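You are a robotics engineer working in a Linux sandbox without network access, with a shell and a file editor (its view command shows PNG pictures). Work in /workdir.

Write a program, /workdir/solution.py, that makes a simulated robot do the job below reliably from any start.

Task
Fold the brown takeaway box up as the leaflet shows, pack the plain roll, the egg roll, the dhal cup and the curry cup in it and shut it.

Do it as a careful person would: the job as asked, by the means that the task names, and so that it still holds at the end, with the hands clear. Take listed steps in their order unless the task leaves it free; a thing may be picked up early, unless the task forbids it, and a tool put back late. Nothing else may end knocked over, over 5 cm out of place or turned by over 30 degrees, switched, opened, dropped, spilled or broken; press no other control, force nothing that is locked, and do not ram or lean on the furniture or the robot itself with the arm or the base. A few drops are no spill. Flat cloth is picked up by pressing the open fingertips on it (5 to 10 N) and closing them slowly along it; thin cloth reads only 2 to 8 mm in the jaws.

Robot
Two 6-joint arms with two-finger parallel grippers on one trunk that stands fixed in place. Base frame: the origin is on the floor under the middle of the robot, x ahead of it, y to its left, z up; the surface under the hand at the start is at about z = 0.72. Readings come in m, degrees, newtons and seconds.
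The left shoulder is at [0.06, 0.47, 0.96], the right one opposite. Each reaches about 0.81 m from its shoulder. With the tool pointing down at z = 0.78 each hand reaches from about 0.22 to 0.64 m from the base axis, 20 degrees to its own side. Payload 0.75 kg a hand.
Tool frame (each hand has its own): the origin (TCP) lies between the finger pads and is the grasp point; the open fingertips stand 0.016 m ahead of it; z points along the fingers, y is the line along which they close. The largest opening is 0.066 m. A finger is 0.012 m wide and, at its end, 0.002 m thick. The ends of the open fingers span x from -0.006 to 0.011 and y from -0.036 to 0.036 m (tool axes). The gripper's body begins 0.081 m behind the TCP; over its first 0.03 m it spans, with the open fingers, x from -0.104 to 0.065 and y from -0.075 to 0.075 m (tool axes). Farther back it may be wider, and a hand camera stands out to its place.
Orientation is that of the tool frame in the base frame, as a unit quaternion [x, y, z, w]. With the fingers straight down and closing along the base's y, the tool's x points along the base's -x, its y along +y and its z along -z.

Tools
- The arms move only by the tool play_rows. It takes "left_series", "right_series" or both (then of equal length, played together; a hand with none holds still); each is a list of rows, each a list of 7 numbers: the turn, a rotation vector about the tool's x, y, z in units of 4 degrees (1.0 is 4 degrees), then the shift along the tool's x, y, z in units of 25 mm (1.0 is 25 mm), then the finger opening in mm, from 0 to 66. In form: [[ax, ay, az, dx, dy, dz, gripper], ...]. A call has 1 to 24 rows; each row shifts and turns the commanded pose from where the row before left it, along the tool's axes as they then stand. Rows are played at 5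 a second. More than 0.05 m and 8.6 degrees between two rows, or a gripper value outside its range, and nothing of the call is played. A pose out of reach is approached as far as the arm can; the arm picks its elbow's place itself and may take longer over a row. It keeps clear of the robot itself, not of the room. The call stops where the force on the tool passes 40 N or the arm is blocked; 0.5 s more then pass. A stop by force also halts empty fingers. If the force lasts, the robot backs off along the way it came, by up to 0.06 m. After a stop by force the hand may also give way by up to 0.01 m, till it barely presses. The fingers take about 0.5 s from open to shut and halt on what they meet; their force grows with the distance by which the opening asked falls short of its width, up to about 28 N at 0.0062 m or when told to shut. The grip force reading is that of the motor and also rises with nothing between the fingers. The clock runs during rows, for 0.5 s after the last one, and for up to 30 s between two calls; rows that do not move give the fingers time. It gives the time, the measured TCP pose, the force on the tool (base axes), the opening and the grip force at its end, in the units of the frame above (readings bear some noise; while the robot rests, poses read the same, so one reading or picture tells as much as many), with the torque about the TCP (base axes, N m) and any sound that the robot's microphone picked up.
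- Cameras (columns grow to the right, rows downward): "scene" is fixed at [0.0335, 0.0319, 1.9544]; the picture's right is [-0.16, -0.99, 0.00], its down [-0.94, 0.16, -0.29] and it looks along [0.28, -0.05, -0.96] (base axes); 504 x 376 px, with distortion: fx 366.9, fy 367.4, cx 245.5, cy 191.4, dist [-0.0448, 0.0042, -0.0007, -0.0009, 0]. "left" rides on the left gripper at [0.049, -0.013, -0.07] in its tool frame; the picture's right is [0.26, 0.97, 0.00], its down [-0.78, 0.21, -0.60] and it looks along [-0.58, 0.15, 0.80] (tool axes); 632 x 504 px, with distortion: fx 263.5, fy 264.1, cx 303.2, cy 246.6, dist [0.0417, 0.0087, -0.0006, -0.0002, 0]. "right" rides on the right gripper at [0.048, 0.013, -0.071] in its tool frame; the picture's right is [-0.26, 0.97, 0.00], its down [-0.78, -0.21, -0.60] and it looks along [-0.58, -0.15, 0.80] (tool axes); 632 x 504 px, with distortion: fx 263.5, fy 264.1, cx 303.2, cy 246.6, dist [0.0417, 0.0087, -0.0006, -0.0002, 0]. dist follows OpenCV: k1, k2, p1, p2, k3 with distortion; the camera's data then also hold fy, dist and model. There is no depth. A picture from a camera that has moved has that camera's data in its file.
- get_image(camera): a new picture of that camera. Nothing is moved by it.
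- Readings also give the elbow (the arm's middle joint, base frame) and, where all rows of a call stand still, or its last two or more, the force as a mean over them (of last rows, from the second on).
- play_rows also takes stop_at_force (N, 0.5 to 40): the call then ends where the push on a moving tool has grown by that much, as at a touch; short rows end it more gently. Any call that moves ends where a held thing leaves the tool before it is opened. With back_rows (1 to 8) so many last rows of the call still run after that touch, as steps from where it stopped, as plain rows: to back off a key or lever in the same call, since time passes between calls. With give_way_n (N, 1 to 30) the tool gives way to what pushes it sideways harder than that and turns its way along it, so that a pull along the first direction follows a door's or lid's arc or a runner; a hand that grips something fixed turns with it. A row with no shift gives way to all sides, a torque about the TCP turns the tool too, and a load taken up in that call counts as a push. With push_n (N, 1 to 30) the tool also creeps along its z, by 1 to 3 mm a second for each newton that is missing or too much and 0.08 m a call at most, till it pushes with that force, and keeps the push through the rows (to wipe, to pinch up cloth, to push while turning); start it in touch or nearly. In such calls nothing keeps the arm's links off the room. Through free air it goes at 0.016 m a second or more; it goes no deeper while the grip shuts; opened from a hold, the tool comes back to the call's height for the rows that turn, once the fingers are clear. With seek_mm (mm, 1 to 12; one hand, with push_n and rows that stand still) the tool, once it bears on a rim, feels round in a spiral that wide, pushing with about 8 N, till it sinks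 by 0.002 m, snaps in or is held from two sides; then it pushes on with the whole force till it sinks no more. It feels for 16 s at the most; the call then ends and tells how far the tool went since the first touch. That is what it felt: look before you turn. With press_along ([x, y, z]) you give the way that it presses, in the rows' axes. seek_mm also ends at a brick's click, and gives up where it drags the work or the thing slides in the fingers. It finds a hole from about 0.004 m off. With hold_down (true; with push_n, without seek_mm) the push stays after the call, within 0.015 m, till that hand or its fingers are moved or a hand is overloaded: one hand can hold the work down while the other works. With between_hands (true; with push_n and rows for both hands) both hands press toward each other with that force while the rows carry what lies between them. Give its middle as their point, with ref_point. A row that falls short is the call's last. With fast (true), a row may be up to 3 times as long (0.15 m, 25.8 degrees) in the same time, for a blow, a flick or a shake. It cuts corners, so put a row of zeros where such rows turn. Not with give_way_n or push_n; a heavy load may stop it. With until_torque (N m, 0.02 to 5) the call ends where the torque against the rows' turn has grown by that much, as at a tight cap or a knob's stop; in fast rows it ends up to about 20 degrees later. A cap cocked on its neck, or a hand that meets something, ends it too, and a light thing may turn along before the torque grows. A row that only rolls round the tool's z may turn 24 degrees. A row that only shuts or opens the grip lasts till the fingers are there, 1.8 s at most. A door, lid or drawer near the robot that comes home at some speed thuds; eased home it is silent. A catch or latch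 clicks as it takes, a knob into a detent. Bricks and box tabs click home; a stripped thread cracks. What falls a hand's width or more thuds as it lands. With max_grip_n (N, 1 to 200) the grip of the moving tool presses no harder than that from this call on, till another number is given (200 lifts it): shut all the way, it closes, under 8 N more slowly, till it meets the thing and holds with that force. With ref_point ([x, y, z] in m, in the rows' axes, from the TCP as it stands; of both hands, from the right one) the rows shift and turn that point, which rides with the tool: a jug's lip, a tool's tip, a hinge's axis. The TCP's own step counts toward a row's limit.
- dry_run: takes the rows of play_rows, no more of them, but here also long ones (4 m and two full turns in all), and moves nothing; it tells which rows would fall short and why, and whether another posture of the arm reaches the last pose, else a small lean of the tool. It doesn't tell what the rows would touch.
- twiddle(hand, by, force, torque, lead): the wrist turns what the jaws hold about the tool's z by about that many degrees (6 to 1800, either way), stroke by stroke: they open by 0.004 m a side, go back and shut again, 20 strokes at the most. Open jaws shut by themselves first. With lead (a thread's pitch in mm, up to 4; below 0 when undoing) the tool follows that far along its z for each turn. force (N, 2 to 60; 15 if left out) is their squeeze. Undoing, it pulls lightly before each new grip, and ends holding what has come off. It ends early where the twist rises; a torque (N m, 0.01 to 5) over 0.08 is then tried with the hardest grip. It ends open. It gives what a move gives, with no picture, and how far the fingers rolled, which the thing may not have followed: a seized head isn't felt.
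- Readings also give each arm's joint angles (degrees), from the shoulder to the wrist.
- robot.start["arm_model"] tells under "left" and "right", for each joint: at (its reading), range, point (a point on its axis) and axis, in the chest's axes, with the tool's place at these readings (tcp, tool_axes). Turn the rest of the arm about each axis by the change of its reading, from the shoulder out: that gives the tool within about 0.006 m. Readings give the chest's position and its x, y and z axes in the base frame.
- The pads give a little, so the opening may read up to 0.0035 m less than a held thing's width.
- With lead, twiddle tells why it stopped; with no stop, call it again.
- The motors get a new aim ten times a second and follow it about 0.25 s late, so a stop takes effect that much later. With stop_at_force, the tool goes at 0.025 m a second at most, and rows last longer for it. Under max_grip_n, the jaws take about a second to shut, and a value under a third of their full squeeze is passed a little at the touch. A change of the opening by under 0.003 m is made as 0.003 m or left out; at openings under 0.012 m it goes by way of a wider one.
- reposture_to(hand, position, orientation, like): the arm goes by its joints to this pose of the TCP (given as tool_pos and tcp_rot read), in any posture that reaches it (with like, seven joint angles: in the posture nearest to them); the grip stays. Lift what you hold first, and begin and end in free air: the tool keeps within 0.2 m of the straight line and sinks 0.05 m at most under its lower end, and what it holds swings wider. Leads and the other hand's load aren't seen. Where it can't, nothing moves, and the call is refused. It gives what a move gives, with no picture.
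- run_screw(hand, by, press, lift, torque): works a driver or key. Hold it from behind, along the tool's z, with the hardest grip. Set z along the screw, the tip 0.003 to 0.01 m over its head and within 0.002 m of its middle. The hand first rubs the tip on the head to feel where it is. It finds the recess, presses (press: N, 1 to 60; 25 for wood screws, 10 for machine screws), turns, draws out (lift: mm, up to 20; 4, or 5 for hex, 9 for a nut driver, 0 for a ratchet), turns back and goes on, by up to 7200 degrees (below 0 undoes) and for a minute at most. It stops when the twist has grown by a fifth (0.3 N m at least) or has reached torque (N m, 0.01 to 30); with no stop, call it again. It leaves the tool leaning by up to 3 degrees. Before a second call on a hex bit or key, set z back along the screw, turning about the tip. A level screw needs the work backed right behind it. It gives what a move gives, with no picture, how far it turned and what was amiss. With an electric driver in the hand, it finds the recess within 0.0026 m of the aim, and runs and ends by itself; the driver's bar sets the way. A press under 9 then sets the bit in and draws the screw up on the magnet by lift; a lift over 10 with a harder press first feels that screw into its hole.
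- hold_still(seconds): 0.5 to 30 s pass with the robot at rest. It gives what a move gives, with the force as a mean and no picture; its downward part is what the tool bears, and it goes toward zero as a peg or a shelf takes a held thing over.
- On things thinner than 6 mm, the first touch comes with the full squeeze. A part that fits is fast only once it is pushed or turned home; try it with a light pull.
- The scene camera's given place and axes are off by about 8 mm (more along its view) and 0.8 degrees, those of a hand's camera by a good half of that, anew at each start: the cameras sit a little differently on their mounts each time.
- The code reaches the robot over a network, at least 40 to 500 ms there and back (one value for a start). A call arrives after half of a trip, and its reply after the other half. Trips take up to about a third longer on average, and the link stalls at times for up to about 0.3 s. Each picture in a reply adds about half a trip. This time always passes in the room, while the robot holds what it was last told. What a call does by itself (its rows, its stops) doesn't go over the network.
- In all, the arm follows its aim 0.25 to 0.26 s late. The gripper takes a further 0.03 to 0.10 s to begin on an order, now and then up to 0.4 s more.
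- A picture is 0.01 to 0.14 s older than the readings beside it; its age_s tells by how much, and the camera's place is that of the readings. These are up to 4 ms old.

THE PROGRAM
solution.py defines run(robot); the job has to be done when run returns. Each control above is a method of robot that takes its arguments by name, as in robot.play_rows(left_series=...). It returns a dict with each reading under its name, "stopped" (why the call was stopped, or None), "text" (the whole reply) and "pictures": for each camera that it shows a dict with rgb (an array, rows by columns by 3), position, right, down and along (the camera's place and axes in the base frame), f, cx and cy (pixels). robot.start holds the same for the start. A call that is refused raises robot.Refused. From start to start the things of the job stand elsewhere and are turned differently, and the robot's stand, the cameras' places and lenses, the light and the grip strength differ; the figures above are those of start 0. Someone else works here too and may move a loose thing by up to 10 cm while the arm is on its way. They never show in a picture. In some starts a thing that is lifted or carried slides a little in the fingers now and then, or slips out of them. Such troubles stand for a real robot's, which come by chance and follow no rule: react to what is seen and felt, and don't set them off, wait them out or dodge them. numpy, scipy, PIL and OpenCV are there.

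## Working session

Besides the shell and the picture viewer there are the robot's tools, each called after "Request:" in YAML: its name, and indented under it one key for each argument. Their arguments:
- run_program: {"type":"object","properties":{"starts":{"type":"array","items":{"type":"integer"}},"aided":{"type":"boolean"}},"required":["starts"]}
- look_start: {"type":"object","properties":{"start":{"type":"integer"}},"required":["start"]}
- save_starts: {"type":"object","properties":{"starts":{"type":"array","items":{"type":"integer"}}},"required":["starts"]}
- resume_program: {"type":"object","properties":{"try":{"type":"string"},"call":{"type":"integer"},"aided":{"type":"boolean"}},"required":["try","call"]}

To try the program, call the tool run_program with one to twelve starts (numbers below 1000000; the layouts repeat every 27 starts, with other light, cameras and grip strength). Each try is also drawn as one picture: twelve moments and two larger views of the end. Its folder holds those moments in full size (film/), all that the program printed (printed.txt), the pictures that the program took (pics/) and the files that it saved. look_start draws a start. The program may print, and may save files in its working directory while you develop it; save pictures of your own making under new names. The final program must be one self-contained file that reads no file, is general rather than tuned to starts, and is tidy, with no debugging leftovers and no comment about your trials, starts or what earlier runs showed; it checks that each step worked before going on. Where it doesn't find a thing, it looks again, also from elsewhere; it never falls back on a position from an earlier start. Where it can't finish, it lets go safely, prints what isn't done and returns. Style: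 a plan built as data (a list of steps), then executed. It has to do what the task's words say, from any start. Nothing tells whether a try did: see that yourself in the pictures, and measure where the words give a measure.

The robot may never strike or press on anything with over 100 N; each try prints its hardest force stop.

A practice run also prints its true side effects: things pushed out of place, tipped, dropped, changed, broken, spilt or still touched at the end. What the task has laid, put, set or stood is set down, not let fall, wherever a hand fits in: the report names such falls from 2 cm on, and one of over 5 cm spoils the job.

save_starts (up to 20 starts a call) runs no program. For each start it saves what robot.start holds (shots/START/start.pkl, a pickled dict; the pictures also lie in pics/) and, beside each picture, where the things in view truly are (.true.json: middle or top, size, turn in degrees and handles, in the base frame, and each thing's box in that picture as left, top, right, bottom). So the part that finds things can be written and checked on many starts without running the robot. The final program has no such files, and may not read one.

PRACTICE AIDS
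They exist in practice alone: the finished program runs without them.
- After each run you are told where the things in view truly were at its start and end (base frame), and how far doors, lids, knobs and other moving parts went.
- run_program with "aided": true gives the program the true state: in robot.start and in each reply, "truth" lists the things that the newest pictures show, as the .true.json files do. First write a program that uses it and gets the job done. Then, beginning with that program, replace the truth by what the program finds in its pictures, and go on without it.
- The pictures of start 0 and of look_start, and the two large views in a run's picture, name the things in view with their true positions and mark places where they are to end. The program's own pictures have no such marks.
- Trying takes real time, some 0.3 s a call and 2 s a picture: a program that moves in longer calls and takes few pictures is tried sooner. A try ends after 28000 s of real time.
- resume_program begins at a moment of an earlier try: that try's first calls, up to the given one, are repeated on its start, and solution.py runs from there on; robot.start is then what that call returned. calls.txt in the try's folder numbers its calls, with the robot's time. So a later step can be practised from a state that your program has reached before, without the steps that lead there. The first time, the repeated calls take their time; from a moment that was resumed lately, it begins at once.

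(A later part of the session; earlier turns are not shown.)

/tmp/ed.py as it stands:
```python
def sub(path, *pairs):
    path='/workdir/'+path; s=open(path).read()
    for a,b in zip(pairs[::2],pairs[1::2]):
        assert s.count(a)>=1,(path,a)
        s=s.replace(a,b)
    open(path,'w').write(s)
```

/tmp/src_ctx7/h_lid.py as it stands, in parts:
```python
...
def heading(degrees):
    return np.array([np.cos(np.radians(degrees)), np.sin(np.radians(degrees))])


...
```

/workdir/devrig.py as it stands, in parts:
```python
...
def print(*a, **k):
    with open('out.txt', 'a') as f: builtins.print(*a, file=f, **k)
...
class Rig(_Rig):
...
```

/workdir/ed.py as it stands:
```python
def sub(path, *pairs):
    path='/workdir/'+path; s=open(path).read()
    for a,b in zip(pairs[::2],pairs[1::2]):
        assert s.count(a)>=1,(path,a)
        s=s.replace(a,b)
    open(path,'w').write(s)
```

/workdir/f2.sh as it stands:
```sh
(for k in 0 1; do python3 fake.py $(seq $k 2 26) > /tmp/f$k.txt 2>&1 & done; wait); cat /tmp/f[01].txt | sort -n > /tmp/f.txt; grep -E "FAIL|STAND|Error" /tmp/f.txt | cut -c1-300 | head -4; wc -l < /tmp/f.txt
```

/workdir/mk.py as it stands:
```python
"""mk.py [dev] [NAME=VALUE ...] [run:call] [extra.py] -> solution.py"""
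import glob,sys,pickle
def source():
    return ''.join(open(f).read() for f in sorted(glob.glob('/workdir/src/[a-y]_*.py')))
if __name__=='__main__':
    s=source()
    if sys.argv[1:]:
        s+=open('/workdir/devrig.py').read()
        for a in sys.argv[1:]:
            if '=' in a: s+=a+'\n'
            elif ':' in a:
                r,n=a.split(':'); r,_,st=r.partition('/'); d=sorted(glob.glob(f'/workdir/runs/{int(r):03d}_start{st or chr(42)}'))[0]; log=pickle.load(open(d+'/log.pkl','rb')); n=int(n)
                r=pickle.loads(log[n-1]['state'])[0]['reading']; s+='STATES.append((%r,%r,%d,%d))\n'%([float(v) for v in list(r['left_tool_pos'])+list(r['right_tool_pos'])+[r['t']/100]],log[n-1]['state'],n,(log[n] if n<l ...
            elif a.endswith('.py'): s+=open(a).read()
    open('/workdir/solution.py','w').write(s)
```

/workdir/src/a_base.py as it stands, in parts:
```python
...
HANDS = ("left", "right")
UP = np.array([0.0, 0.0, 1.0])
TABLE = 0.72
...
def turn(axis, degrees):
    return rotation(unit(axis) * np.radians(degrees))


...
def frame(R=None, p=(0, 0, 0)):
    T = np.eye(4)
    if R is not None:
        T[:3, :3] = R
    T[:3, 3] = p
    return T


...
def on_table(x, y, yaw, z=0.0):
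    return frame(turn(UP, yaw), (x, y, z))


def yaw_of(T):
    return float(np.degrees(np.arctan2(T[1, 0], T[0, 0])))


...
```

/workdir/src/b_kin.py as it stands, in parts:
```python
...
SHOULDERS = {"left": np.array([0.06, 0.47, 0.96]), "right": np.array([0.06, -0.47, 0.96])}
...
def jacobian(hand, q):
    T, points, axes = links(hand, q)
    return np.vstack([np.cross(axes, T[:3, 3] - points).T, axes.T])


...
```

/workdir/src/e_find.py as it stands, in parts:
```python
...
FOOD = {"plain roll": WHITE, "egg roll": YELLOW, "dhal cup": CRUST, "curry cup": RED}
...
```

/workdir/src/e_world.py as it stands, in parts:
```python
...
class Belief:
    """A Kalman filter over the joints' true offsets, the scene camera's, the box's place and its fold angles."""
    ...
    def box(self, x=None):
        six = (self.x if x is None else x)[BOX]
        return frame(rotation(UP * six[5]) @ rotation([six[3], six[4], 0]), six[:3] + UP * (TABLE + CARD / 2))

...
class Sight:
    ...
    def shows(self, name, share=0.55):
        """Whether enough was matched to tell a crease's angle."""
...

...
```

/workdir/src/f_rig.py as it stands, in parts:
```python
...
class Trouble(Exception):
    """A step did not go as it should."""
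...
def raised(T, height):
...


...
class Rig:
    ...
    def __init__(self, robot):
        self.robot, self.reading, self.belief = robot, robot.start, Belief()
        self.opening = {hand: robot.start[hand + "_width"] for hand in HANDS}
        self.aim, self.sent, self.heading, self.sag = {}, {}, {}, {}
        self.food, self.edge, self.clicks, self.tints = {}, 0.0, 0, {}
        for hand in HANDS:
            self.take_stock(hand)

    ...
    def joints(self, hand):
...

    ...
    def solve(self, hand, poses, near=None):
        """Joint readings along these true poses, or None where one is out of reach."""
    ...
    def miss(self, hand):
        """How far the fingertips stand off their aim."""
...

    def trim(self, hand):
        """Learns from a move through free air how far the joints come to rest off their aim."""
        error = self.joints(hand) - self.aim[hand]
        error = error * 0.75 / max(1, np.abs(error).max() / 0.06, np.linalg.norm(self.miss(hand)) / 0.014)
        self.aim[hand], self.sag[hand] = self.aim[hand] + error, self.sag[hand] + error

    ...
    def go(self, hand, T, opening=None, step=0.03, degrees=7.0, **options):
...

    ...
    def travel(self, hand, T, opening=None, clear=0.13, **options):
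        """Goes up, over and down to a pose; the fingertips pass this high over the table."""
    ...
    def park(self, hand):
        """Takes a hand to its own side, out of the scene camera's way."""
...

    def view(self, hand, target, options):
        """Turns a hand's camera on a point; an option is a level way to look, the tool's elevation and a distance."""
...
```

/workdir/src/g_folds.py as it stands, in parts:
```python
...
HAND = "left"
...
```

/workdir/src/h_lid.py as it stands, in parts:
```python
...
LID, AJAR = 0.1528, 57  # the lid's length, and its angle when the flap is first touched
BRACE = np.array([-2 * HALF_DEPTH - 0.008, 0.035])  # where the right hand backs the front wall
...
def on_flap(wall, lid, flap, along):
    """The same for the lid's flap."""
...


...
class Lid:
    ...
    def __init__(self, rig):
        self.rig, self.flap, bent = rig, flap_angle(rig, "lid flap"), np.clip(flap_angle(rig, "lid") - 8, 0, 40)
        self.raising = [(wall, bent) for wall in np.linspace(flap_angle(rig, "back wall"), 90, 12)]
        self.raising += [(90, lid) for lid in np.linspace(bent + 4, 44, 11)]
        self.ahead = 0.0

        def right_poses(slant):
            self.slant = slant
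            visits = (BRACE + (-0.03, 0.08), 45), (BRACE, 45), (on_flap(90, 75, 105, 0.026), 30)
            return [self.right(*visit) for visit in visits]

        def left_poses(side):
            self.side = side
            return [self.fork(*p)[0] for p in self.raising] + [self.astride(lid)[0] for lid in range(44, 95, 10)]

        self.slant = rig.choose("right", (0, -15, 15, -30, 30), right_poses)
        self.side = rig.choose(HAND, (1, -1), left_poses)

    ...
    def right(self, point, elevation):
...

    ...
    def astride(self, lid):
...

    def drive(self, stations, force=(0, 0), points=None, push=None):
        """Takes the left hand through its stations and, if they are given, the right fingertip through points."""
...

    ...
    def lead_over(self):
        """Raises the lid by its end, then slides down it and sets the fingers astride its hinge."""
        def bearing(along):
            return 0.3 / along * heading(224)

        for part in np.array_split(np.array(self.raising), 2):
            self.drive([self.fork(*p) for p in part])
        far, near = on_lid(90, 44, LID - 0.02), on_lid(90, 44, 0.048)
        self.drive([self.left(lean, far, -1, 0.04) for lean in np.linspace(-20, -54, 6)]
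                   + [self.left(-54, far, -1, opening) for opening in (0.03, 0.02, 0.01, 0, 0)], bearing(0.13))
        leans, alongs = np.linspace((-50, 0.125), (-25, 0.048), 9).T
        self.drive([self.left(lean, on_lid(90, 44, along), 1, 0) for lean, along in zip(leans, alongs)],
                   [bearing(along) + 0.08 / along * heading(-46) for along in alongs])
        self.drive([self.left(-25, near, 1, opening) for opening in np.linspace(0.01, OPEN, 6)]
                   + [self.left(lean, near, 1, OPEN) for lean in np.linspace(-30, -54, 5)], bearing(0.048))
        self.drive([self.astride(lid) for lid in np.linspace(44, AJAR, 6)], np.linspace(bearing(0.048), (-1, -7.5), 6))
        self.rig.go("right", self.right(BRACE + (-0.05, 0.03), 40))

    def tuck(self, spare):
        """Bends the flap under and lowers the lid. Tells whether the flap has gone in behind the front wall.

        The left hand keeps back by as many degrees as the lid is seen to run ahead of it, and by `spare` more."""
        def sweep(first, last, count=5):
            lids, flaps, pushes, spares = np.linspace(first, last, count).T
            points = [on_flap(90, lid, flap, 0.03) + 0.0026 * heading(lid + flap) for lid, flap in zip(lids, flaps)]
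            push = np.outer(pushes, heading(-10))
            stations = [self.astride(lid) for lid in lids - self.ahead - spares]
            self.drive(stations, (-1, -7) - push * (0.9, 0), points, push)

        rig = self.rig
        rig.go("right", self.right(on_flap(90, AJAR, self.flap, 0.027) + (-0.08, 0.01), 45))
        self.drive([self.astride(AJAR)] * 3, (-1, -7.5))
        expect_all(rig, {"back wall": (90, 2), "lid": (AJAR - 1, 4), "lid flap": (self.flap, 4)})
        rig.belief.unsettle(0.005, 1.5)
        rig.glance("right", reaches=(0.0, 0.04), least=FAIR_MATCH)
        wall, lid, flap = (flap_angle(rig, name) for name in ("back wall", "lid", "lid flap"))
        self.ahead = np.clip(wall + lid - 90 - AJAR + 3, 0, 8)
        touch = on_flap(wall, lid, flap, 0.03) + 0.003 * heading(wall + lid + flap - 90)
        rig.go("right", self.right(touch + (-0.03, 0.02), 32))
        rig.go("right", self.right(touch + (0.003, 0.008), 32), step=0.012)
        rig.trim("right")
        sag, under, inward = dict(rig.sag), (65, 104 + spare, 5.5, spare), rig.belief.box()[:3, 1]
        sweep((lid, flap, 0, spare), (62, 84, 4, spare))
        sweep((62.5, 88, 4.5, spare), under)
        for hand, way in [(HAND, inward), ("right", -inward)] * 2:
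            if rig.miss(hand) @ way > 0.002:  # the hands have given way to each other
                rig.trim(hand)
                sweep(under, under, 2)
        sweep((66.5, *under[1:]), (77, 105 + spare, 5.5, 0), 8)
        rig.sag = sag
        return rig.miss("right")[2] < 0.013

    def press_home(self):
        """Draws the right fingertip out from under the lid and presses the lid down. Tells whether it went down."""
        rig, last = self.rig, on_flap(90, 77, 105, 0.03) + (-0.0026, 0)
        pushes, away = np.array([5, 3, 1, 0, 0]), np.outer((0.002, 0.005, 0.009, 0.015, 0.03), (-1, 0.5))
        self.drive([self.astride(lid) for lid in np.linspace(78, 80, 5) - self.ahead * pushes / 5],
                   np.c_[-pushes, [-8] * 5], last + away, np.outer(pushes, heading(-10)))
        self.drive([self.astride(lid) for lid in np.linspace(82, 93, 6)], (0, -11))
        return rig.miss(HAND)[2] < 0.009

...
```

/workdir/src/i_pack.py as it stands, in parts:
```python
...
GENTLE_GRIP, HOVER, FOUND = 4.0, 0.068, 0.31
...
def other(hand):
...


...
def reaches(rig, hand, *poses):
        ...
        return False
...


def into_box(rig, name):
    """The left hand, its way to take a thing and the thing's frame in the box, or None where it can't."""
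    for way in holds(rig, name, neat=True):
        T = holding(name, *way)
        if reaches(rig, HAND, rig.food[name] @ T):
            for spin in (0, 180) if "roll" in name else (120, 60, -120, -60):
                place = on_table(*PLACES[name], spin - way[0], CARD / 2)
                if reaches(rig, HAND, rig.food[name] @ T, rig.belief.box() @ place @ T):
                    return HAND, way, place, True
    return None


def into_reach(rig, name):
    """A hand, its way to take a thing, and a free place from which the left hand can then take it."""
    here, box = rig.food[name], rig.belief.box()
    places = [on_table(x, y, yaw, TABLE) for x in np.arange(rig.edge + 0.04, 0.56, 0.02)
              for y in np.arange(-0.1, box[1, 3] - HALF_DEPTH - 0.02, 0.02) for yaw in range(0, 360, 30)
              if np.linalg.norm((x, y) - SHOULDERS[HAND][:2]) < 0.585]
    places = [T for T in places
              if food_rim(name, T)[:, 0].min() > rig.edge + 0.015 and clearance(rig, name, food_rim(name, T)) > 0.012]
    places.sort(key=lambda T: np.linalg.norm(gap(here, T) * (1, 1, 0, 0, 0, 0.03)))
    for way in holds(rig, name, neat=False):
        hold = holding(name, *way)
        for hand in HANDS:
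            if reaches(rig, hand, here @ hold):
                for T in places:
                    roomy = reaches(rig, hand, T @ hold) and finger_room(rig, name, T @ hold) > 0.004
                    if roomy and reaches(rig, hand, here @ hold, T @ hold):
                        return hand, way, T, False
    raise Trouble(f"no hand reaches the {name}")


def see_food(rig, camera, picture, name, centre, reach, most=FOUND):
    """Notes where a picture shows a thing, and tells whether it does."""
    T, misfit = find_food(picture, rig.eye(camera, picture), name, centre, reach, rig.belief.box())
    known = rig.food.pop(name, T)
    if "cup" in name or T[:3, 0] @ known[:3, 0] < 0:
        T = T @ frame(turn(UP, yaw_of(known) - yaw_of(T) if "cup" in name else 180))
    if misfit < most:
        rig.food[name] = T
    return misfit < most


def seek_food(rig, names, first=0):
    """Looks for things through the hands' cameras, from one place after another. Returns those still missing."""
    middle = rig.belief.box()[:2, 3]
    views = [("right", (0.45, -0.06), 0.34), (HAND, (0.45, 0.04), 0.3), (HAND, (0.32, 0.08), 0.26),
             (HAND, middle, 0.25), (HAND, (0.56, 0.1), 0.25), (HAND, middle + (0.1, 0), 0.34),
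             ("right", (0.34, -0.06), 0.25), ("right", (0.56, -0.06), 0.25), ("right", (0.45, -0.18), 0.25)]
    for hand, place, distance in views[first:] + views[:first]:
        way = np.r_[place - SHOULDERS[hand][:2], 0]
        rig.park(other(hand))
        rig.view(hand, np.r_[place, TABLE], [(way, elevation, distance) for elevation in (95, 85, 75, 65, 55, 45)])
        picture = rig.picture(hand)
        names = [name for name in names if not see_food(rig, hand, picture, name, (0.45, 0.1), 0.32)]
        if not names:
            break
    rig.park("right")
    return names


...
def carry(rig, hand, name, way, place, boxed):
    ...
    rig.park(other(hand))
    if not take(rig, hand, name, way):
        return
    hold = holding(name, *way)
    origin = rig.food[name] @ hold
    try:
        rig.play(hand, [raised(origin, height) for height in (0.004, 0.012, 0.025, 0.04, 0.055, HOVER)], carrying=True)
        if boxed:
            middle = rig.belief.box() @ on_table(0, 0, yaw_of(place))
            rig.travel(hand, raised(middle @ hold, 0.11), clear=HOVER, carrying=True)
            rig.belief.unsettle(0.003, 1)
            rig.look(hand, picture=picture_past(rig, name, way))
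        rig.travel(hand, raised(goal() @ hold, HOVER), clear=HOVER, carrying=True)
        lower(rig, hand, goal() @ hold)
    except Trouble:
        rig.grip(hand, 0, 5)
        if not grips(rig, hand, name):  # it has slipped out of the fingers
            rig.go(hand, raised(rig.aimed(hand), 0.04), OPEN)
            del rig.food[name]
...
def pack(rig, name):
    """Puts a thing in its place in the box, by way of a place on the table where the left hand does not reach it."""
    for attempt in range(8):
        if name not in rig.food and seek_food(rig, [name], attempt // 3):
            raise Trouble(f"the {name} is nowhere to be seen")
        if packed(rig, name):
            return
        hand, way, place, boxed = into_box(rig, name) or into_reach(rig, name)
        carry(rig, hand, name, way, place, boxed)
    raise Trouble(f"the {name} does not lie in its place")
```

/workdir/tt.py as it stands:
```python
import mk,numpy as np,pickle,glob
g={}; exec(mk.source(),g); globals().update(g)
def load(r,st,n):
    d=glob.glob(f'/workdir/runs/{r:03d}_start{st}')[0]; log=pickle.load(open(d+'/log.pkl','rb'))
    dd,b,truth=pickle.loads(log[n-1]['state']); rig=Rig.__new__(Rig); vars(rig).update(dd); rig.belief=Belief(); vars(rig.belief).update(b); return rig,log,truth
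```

```bash
cd /workdir && cp -r src old/src92 && cat > a_.py <<'EOF'
from ed import sub
sub('src/f_rig.py', '''    def trim(self, hand):
        """Learns from a move through free air how far the joints come to rest off their aim."""
        error = self.joints(hand) - self.aim[hand]
''', '''    def trim(self, hand, way=None):
        """Learns how far the joints come to rest off their aim, in all or only along one way."""
        error = self.joints(hand) - self.aim[hand]
        if way is not None:
            error = np.linalg.solve(jacobian(hand, self.aim[hand]), np.r_[self.miss(hand) @ way * way, 0, 0, 0])
''')
sub('src/h_lid.py',
'''        self.ahead = 0.0

''', '''
''',
'''        The left hand keeps back by as many degrees as the lid is seen to run ahead of it, and by `spare` more."""
        def sweep(first, last, count=5):
            lids, flaps, pushes, spares = np.linspace(first, last, count).T
''', '''        Till the flap is under, the left hand keeps back by as many degrees as the lid is seen to run ahead of it,
        and by `spare` more."""
        def sweep(first, last, count=5):
            lids, flaps, pushes, lags = np.linspace(first, last, count).T
''',
'''            stations = [self.astride(lid) for lid in lids - self.ahead - spares]
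            self.drive(stations, (-1, -7) - push * (0.9, 0), points, push)
''', '''            self.drive([self.astride(lid) for lid in lids - lags], (-1, -7) - push * (0.9, 0), points, push)
''',
'''        rig.go("right", self.right(on_flap(90, AJAR, self.flap, 0.027) + (-0.08, 0.01), 45))
        self.drive([self.astride(AJAR)] * 3, (-1, -7.5))
''', '''        self.drive([self.astride(AJAR)] * 3, (-1, -7.5))
        rig.go("right", self.right(BRACE + (-0.05, 0.03), 40))
        rig.go("right", self.right(on_flap(90, AJAR, self.flap, 0.027) + (-0.08, 0.01), 45))
''',
'''np.linspace(bearing(0.048), (-1, -7.5), 6))
        self.rig.go("right", self.right(BRACE + (-0.05, 0.03), 40))
''', '''np.linspace(bearing(0.048), (-1, -7.5), 6))
''',
'''        self.ahead = np.clip(wall + lid - 90 - AJAR + 3, 0, 8)
''', '''        lag = np.clip(wall + lid - 90 - AJAR + 3, 0, 8) + spare
''',
'''(65, 104 + spare, 5.5, spare), rig''', '''(65, 104 + spare, 5.5, lag), rig''',
'''        sweep((lid, flap, 0, spare), (62, 84, 4, spare))
        sweep((62.5, 88, 4.5, spare), under)
''', '''        sweep((lid, flap, 0, lag), (62, 84, 4, lag))
        sweep((62.5, 88, 4.5, lag), under)
''',
'''                rig.trim(hand)
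                sweep(under''', '''                rig.trim(hand, way if hand == HAND else None)
                sweep(under''',
'''        self.drive([self.astride(lid) for lid in np.linspace(78, 80, 5) - self.ahead * pushes / 5],
                   np.c_[-pushes, [-8] * 5], last + away, np.outer(pushes, heading(-10)))
''', '''        self.drive([self.astride(lid) for lid in np.linspace(78, 80, 5)],
                   np.c_[-pushes, [-8] * 5], last + away, np.outer(pushes, heading(-10)))
        if rig.miss(HAND)[2] > 0.0065:  # the flap has come out with the finger
            return False
''')
sub('src/i_pack.py',
'''    """Notes where a picture shows a thing, and tells whether it does."""
''', '''    """Notes where a picture shows a thing, or else what is most like it, and tells whether it shows."""
''',
'''    if misfit < most:
        rig.food[name] = T
    return misfit < most
''', '''    if misfit < most:
        rig.food[name] = T
    else:
        rig.hints.append((misfit, name, *T[:2, 3]))
    return misfit < most
''',
'''    """Looks for things through the hands' cameras, from one place after another. Returns those still missing."""
    middle = rig.belief.box()[:2, 3]
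''', '''    """Looks for things through the hands' cameras, from one place after another, and then closely at what was most
    like them. Returns those still missing."""
    def missing_from(hand, place, distance):
        way = np.r_[place - SHOULDERS[hand][:2], 0]
        rig.park(other(hand))
        rig.view(hand, np.r_[place, TABLE], [(way, elevation, distance) for elevation in (95, 85, 75, 65, 55, 45)])
        picture = rig.picture(hand)
        return [name for name in names if not see_food(rig, hand, picture, name, (0.45, 0.1), 0.32)]

    middle, rig.hints, tried = rig.belief.box()[:2, 3], [], []
''',
'''    for hand, place, distance in views[first:] + views[:first]:
        way = np.r_[place - SHOULDERS[hand][:2], 0]
        rig.park(other(hand))
        rig.view(hand, np.r_[place, TABLE], [(way, elevation, distance) for elevation in (95, 85, 75, 65, 55, 45)])
        picture = rig.picture(hand)
        names = [name for name in names if not see_food(rig, hand, picture, name, (0.45, 0.1), 0.32)]
        if not names:
            break
    rig.park("right")
''', '''    shift = 0.04 * heading(130 * rig.vain) * (rig.vain > 0)  # so that the fingers hide other spots than before
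    for hand, place, distance in views[first:] + views[:first]:
        names = names and missing_from(hand, place + shift, distance)
    for _, name, *place in sorted(rig.hints):
        if len(tried) < 5 and name in names and all(np.hypot(*np.subtract(place, old)) > 0.03 for old in tried):
            tried.append(place)
            for hand in HANDS:
                with suppress(Trouble):
                    names = names and missing_from(hand, place, 0.22)
    rig.vain += bool(names)
    rig.park("right")
''',
'''        if name not in rig.food and seek_food(rig, [name], attempt // 3):
            raise Trouble(f"the {name} is nowhere to be seen")
''', '''        if name not in rig.food:
            if seek_food(rig, [name], attempt // 3):
                raise Trouble(f"the {name} is nowhere to be seen")
            rig.food[name] = rig.food[name] @ frame(turn(UP, 180 * attempt))  # to come at it from another side
''')
sub('src/f_rig.py', '''        self.food, self.edge, self.clicks, self.tints = {}, 0.0, 0, {}
''', '''        self.edge, self.clicks, self.tints = 0.0, 0, {}
        self.food, self.hints, self.vain = {}, [], 0  # things found, likenesses of others, searches in vain
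''')
EOF
python3 a_.py; sed -n 1,40p src/a_base.py; cat devrig.py | head -120
```

```text
"""Folds the takeaway box from its flat blank, packs the two rolls and the two cups in it and shuts it.

A model of the blank is fitted to the cameras' pictures. The fit gives the box's place, the angle of each crease and
how far each arm's readings are off. Card springs back, so a crease is bent past its angle, held, let go and looked
at until it rests where it should. The steps are listed in PLAN, at the end.
"""

import copy
import re
from functools import partial
from itertools import product

import cv2
import numpy as np
from scipy.spatial.transform import Rotation

HANDS = ("left", "right")
UP = np.array([0.0, 0.0, 1.0])
TABLE = 0.72


# ---------------------------------------------------------------- frames

def unit(v):
    v = np.asarray(v, float)
    return v / np.linalg.norm(v, axis=-1, keepdims=True)


def rotation(vector):
    return cv2.Rodrigues(np.asarray(vector, float))[0]


def turn(axis, degrees):
    return rotation(unit(axis) * np.radians(degrees))


def turn_vector(R):
    return Rotation.from_matrix(R).as_rotvec()




# ================================================================ development wrapper
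import pickle, builtins, copy, traceback, sys as _sys, time as _time
def print(*a, **k):
    with open('out.txt', 'a') as f: builtins.print(*a, file=f, **k)
np.set_printoptions(precision=4, suppress=True, linewidth=200)
BOXN = 'brown takeaway box'
def short(n): return ''.join(w[0] for w in n.split()).upper() if n != 'lid' else 'lid'
def ints(v, s=1): return ','.join('%d' % round(x * s) for x in v)
class Spy:
    """Logs every call; keeps the newest truth of each thing."""
    def __init__(s, robot):
        s.r = robot; s.start = robot.start; s.Refused = robot.Refused; s.log = []; s.truth = {}; s.fresh = set(); s.rig = None; s.step = 0; s.shown = {}; s.pending = None; s.take(robot.start)
    def take(s, r):
        s.fresh = set()
        for t in r.get('truth') or []: s.truth[t['name']] = t; s.fresh.add(t['name'])
    def flush(s):
        if s.log and s.log[-1]['kind'] != 'old' and 'state' not in s.log[-1]: s.log[-1]['state'] = s.state()
        if s.pending:
            e, s.pending, rig = s.pending, None, s.rig; out = ''
            Bi = inverse(rig.belief.box())
            for h in HANDS:
                if h + '_series' in e['kw']:
                    out += f" {h[0]} {ints(apply(Bi @ rig.tool(h), TIP), 1000)} e{ints(Bi[:3, :3] @ rig.miss(h), 1000)} F{ints(Bi[:3, :3] @ rig.force(h))} w{1000 * rig.width(h):.1f}/{rig.reading[h + '_gripper_force']:.0f}"
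            if e['kind'] != 'pic': print(f"#{len(s.log)} {e['tag']}{out} |{s.tstate()}", *e['extra'])
    def __getattr__(s, name):
        def call(**kw):
            s.flush()
            f = _sys._getframe(1); tags = []
            while f.f_code.co_name not in ('stepper', 'run', 'test', '<module>'):
                if not (isinstance(f.f_locals.get('self'), Rig) and f.f_code.co_name not in ('travel', 'park')): tags.append(f.f_code.co_name)
                last = f; f = f.f_back
            r = getattr(s.r, name)(**kw); s.take(r)
            e = dict(kind=name, kw=kw, r={k: v for k, v in r.items() if k != 'pictures'}, tag='<'.join(tags[:2]), step=s.step, extra=[])
            if name == 'get_image':
                c = kw['camera']; e.update(kind='pic', cam=c, pic=r['pictures'][c], q=None if c == 'scene' else s.rig.joints(c), before=copy.deepcopy(vars(s.rig.belief)), fits=[])
            else:
                e['extra'] = ['>> ' + l[:110] for l in r['text'].split('\n') if not l.startswith(('left_', 'right_', 'chest', 't:', 'stop', 'left joints', 'right joints'))] + (['>> ' + r['stopped'][:110]] if r['stopped'] else [])
            s.log.append(e); s.pending = e; return r
        return call
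    def state(s):
        d = {k: v for k, v in vars(s.rig).items() if k not in ('robot', 'belief')}
        d['reading'] = {k: v for k, v in d['reading'].items() if k not in ('pictures', 'truth', 'arm_model')}
        return pickle.dumps((d, vars(s.rig.belief), s.truth))
    def ang(s, n): return s.truth.get(BOXN + ' ' + n, {}).get('now', np.nan)
    def tstate(s):
        out = ''
        for k, t in sorted(s.truth.items()):
            v = np.array([t['now']]) if 'now' in t and k.startswith(BOXN) else np.r_[np.array(t['centre']) * 1000, t['yaw'], t['tilt']] if k == BOXN or k in FOOD else None
            if v is not None and np.abs(v - s.shown.get(k, 0)).max() > 1.9:
                s.shown[k] = v; out += f" {short(k[19:]) if 'now' in t else 'box' if k == BOXN else short(k)}={ints(v if len(v) == 1 or v[4] else v[:4] if k in FOOD else v[[0, 1, 3]])}"
        return out
_see_box, _fit, _see_food, _run = Belief.see_box, Sight.fit, see_food, run
def _fit2(self, *a):
    m = _fit(self, *a)
    if a[0] == (10, 6, 3, 3) and m - 0.02 * (SPY.match >= 0) > SPY.match: SPY.match = m - 0.02 * (SPY.match >= 0); SPY.sight = self
    return m
def _see_box2(w, camera, picture, q, reach, least):
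    moved = [k for k in CREASES if w.doubt(k) > UNSURE]; SPY.match = -1; before = copy.deepcopy(vars(w)); ok = _see_box(w, camera, picture, q, reach, least); t = SPY.truth.get(BOXN); x = SPY.sight.x; A = w.angles(x); B = w.box(x)
    SPY.log[-1].get('fits', []).append((before, moved, reach))
    print(f"#{len(SPY.log)} LOOK {camera[0]} m{SPY.match:.2f}{'' if ok else ' BAD'} at {ints(B[:2, 3], 1000)},{yaw_of(B):.0f}", *([f"err {ints(B[:2, 3] - t['centre'][:2], 1000)},{yaw_of(B) - t['yaw']:.1f}"] if t else []),
          *[f'{short(k)}={v:.0f}({SPY.ang(k):.0f}){chr(63) * int(ok and w.doubt(k) > 4)}' for k, v in A.items() if k in moved or (abs(v - SPY.ang(k)) > 3.5 and BOXN + ' ' + k in SPY.fresh)])
    return ok
_find_food = find_food
def find_food(picture, eye, name, *a):
    T, m = _find_food(picture, eye, name, *a); t = SPY.truth.get(name)
    print(f"#{len(SPY.log)} FOOD {name} m{m:.2f} at {ints(T[:2, 3], 1000)},{yaw_of(T):.0f}", *([f"err {ints(T[:2, 3] - t['centre'][:2], 1000)},{((yaw_of(T) - t['yaw'] + 90) % 180 - 90) * ('roll' in name):.0f}"] if t else []))
    return T, m
Belief.see_box, Sight.fit = _see_box2, _fit2
_Rig = Rig
class Rig(_Rig):
    def __init__(self, spy):
        if 'RESUME' in globals():
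            d, b, truth = pickle.loads(RESUME); spy.truth = {**truth, **spy.truth}
            self.tints = {}; vars(self).update(d); self.robot = spy; self.belief = Belief(); vars(self.belief).update(b); self.belief.angles()['inner wall'] > 85 and self.belief.lock(LOCKED); spy.log = [dict(kind='old')] * RESUME_AT
        else: _Rig.__init__(self, spy)
        spy.rig = self
class Enough(Exception): pass
STATES = []
def run(robot):
    global SPY, PLAN, RESUME, RESUME_AT, FIRST
    if STATES:
        r = robot.start if 'left_tool_pos' in robot.start else robot.hold_still(seconds=0.5); key = np.r_[r['left_tool_pos'], r['right_tool_pos'], r['t'] / 100]
        _, RESUME, RESUME_AT, first = min(STATES, key=lambda s: np.abs(key - s[0]).sum()); FIRST = globals().get('FIRST', first)
    SPY = Spy(robot); t0 = _time.time(); count = {}
    def wrap(k, title, action):
        def stepper(rig, *a):
            SPY.flush(); SPY.step = k; count[k] = count.get(k, 0) + 1
            if k > globals().get('LAST', 99) or count[k] > globals().get('TRIES', 99): raise Enough
            print(f'== {k} {title} (after #{len(SPY.log)}, {_time.time() - t0:.0f}s)')
            try: return action(rig, *a)
            except Trouble:
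                SPY.flush()
                if count[k] >= globals().get('TRIES', 99): print('!!', traceback.format_exc().split('\n')[-2]); raise Enough
                raise
        return stepper
    PLAN = [(t, wrap(k, t, f), *a) for k, (t, f, *a) in enumerate(PLAN) if k >= globals().get('FIRST', 0)]
    try: test(Rig(SPY)) if 'test' in globals() else _run(SPY)
    except Enough: pass
    except Exception: print(traceback.format_exc())
    SPY.flush(); print(f'== end (after #{len(SPY.log)}, {_time.time() - t0:.0f}s)', ' '.join(f'{short(k)}={SPY.ang(k):.0f}' for k in CREASES))
    for k, e in enumerate(SPY.log[:-1]):
        if e['kind'] == 'pic' and SPY.log[k + 1]['kind'] == 'pic' and 0: e.pop('state', None)
    pickle.dump(SPY.log, open('log.pkl', 'wb'))
```

```bash
cd /workdir && python3 - <<'EOF'
from ed import sub
sub('src/a_base.py','import re\n','import re\nfrom contextlib import suppress\n')
sub('devrig.py',"self.tints = {}; vars(self)","self.tints = {}; self.hints = []; self.vain = 0; vars(self)")
EOF
grep -n "def heading" -A4 src/*.py; grep -n "ahead" src/h_lid.py; python3 mk.py && bash f2.sh; awk 'length>120' solution.py; grep -nE "^[a-z].*: |^!!" -B6 -A6 runs/092_start72/out.txt | cut -c1-220 | head -40;  grep -nE "^[a-z].*: |^!!" -B14 -A22 runs/092_start81/out.txt | cut -c1-220 | head -60
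```

```text
src/g_folds.py:138:def heading(degrees):
src/g_folds.py-139-    return np.array([np.cos(np.radians(degrees)), np.sin(np.radians(degrees))])
src/g_folds.py-140-
src/g_folds.py-141-
src/g_folds.py-142-def underside(name, angle):
134:        Till the flap is under, the left hand keeps back by as many degrees as the lid is seen to run ahead of it,
27
364-#347 sweep<sweep_front r -75,-63,70 e-7,4,0 F0,-8,10 w0.0/24 | RFE=95 WT=48
365-#348 sweep<sweep_front r -76,-62,67 e-8,3,-1 F0,-7,11 w0.0/24 | WT=58
366-#349 sweep<sweep_front r -75,-60,63 e-7,1,-4 F-5,-16,15 w0.0/24 | IW=14 RFE=98 WT=68
367-#350 sweep<sweep_front r -75,-57,62 e-7,0,-3 F-6,-14,15 w0.0/24 | IW=19 WT=70
368-#351 sweep<sweep_front r -75,-57,62 e-7,1,-3 F-4,-11,12 w0.0/24 |
369-#352 work<release_upright l -102,10,4 e0,0,0 F-1,1,4 w10.3/0 | IW=16 >> stopped in row 2 (left hand): the force on the tool passed its limit at 41 N (the readings are from after the 
370:fold the wall top and the inner wall over: a move was stopped: stopped in row 2 (left hand): the force on the tool passed its limit at 41 N (the readings are from after the stop); the commanded pose is now the measur
371-#353 let_go<recover l -103,10,5 e-1,-1,1 F-1,-1,0 w22.5/0 | box=407,209,-1 IW=13
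372-#354 let_go<recover l -97,38,60 e-1,2,2 F2,-1,-4 w22.6/0 | RFE=96
373-#355 let_go<recover r -72,-55,70 e-4,3,5 F-2,-1,0 w11.8/0 | box=413,214,0 IW=11 LS=88 RFE=94 WT=57
374-#356 let_go<recover r -62,-100,124 e6,0,17 F6,7,-2 w12.0/0 | box=420,235,-1 FW=52 IW=7 LS=84 RFE=86 WT=39
375-#357 travel<park l -69,323,253 e-5,-1,1 F0,-2,-3 w66.0/0 |
376-#358 travel<park l -87,371,260 e-1,-1,0 F1,-1,-3 w66.0/0 |
654-#616 FOOD dhal cup m0.09 at 415,267,0 err 0,3,0
655-== 27 pack the curry cup (after #616, 2095s)
656-#617 travel<take l -94,-242,118 e3,3,-1 F-4,7,0 w66.0/0 |
657-#618 travel<take l -100,-253,79 e1,0,0 F1,-1,2 w66.0/0 |
658-#619 FOOD curry cup m0.05 at 317,36,0 err 2,2,-0
659-#620 take<carry l -102,-255,36 e0,0,0 F-1,0,2 w66.0/0 |
660-#621 take<carry l -102,-251,10 e0,3,-1 F-2,3,1 w66.0/0 |
661-#622 take<carry l -101,-251,9 e0,3,-2 F-2,1,3 w47.2/4 |
662-#623 carry<pack l -100,-251,77 e2,3,-3 F0,-1,-5 w47.2/4 | CC=317,34,802,-126
663-#624 carry<pack l -100,-251,78 e2,3,-2 F1,-2,-4 w47.2/4 |
664-#625 travel<carry l -100,-253,80 e1,0,0 F-3,4,1 w47.2/4 | CC=317,32,805,-126,1
665-#626 lower<carry l -104,-255,45 e-1,0,0 F1,-1,2 w47.2/5 | CC=313,31,770,-126,1
666-#627 lower<carry l -99,-252,9 e2,2,-2 F-3,2,2 w47.2/5 | CC=318,33,734,-126
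667-#628 release<carry l -100,-250,79 e2,5,-1 F-1,-1,-4 w66.0/0 |
668:pack the curry cup: the left hand does not reach there
669-#629 let_go<recover l -100,-250,79 e2,4,0 F0,-1,-4 w66.0/0 |
670-#630 let_go<recover l -100,-250,139 e2,4,-1 F0,0,-4 w66.0/0 |
671-#631 let_go<recover r -104,-865,254 e-3,2,-1 F0,0,1 w66.0/0 |
672-#632 travel<park l -9,182,267 e-6,-1,0 F5,0,1 w66.0/0 |
673-#633 travel<park l -87,287,260 e-2,-1,0 F4,1,2 w66.0/0 |
674-#634 LOOK s m0.98 at 415,286,1 err 0,-2,0.0 LBE=83(84)? LF=50(54)
675-== 27 pack the curry cup (after #634, 2133s)
676-#635 travel<take l -37,-173,144 e-2,-5,-7 F-5,6,0 w66.0/0 |
677-#636 travel<take l -106,-253,71 e-1,-1,-2 F0,0,2 w66.0/0 |
678-#637 FOOD curry cup m0.05 at 320,35,0 err 2,2,-0
679-#638 take<carry l -98,-248,37 e1,0,0 F0,-1,1 w66.0/0 |
680-#639 take<carry l -99,-249,13 e0,1,1 F-1,1,2 w66.0/0 |
681-#640 take<carry l -101,-249,10 e-1,1,-1 F0,1,4 w47.6/5 |
682-#641 carry<pack l -102,-249,79 e-2,0,-1 F0,0,-4 w47.6/4 | CC=317,32,803,-126
683-#642 travel<carry l -4,-13,125 e-3,-2,3 F3,-3,-2 w47.6/4 | CC=410,270,848,121,1
684-#643 travel<carry l -4,-1,126 e-1,0,1 F6,-3,-2 w47.6/5 | CC=411,282,850,116,1
685-#644 LOOK l m0.90 at 415,288,1 err 0,0,-0.2 LBE=83(84)? IW=100(96) lid=3(-0)
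686-#645 travel<carry l -1,34,82 e0,0,0 F0,0,3 w47.6/5 | CC=412,321,804,115,1
687-#646 lower<carry l -1,36,47 e0,0,0 F0,0,1 w47.6/4 | CC=413,324,770,115,1
688-#647 lower<carry l 0,34,15 e0,-1,2 F0,1,1 w47.6/4 | CC=413,322,738,116,1
689-#648 release<carry l -2,36,86 e-2,0,3 F0,0,-3 w65.6/0 | DC=414,262,737,134
690-#649 FOOD curry cup m0.09 at 414,322,0 err 1,0,0
```

```bash
cd /workdir && python3 - <<'EOF'
from ed import sub
sub('src/i_pack.py','''                if reaches(rig, HAND, rig.food[name] @ T, rig.belief.box() @ place @ T):
''','''                stops = [rig.food[name], raised(over_box(rig, place), -HOVER), rig.belief.box() @ place]
                if reaches(rig, HAND, *(stops @ T)):
''',
'''def into_box(rig, name):''','''def over_box(rig, place):
    """Where a thing bound for this place is held while the camera looks past it at the box."""
    return rig.belief.box() @ on_table(0, 0, yaw_of(place), 0.11)


def into_box(rig, name):''',
'''            middle = rig.belief.box() @ on_table(0, 0, yaw_of(place))
            rig.travel(hand, raised(middle @ hold, 0.11), clear=HOVER, carrying=True)
''','''            rig.travel(hand, over_box(rig, place) @ hold, clear=HOVER, carrying=True)
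''')
EOF
grep -n "def on_table" -A3 src/*.py; cat > a_.py <<'EOF'
from tt import *
import re,time
old=open('old/src92/i_pack.py').read(); src=old[old.index('def into_box'):old.index('def into_reach')].replace('def into_box','def into_box_old'); exec(src,g)
for d in sorted(glob.glob('runs/09[02]_*')):
    log=pickle.load(open(d+'/log.pkl','rb')); out=[]
    for n,name in re.findall(r'#(\d+) FOOD (\w+ \w+)',open(d+'/out.txt').read()):
        e=log[int(n)-1]
        if not e['tag'].startswith('take'): continue
        dd,b,truth=pickle.loads(e['state']); rig=Rig.__new__(Rig); vars(rig).update(dd); rig.belief=Belief(); vars(rig.belief).update(b)
        if name not in rig.food: continue
        a,b=g['into_box_old'](rig,name),g['into_box'](rig,name)
        f=lambda r: None if r is None else (r[1],round(yaw_of(r[2])))
        if f(a)!=f(b): out.append((n,name,f(a),f(b)))
    print(d,out,flush=True)
EOF
timeout 550 python3 a_.py
```

```text
src/a_base.py:75:def on_table(x, y, yaw, z=0.0):
src/a_base.py-76-    return frame(turn(UP, yaw), (x, y, z))
src/a_base.py-77-
src/a_base.py-78-
runs/090_start51 []
runs/090_start55 []
runs/090_start59 [('624', 'curry cup', ((0, 0, 0, 0), 60), ((0, 0, 0, 0), -120))]
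runs/090_start61 []
runs/090_start63 []
runs/090_start65 []
runs/090_start69 []
runs/090_start70 []
runs/090_start71 []
runs/090_start72 []
runs/090_start73 [('597', 'curry cup', ((0, 0, 0, 0), 60), ((0, 0, 0, 0), -120))]
runs/090_start74 []
runs/092_start51 []
runs/092_start72 []
runs/092_start75 []
runs/092_start76 []
runs/092_start77 []
runs/092_start78 []
runs/092_start79 []
runs/092_start80 []
runs/092_start81 [('619', 'curry cup', ((0, 0, 0, 0), 60), ((0, 0, 0, 0), -120))]
runs/092_start83 []
runs/092_start84 []
runs/092_start85 []
```

```bash
cd /workdir && python3 mk.py && bash f2.sh && awk 'length>120' solution.py && cp solution.py old/solution93.py && python3 mk.py dev TRIES=3 && python3 -c "import ast;ast.parse(open('solution.py').read())"
```

```text
27
```

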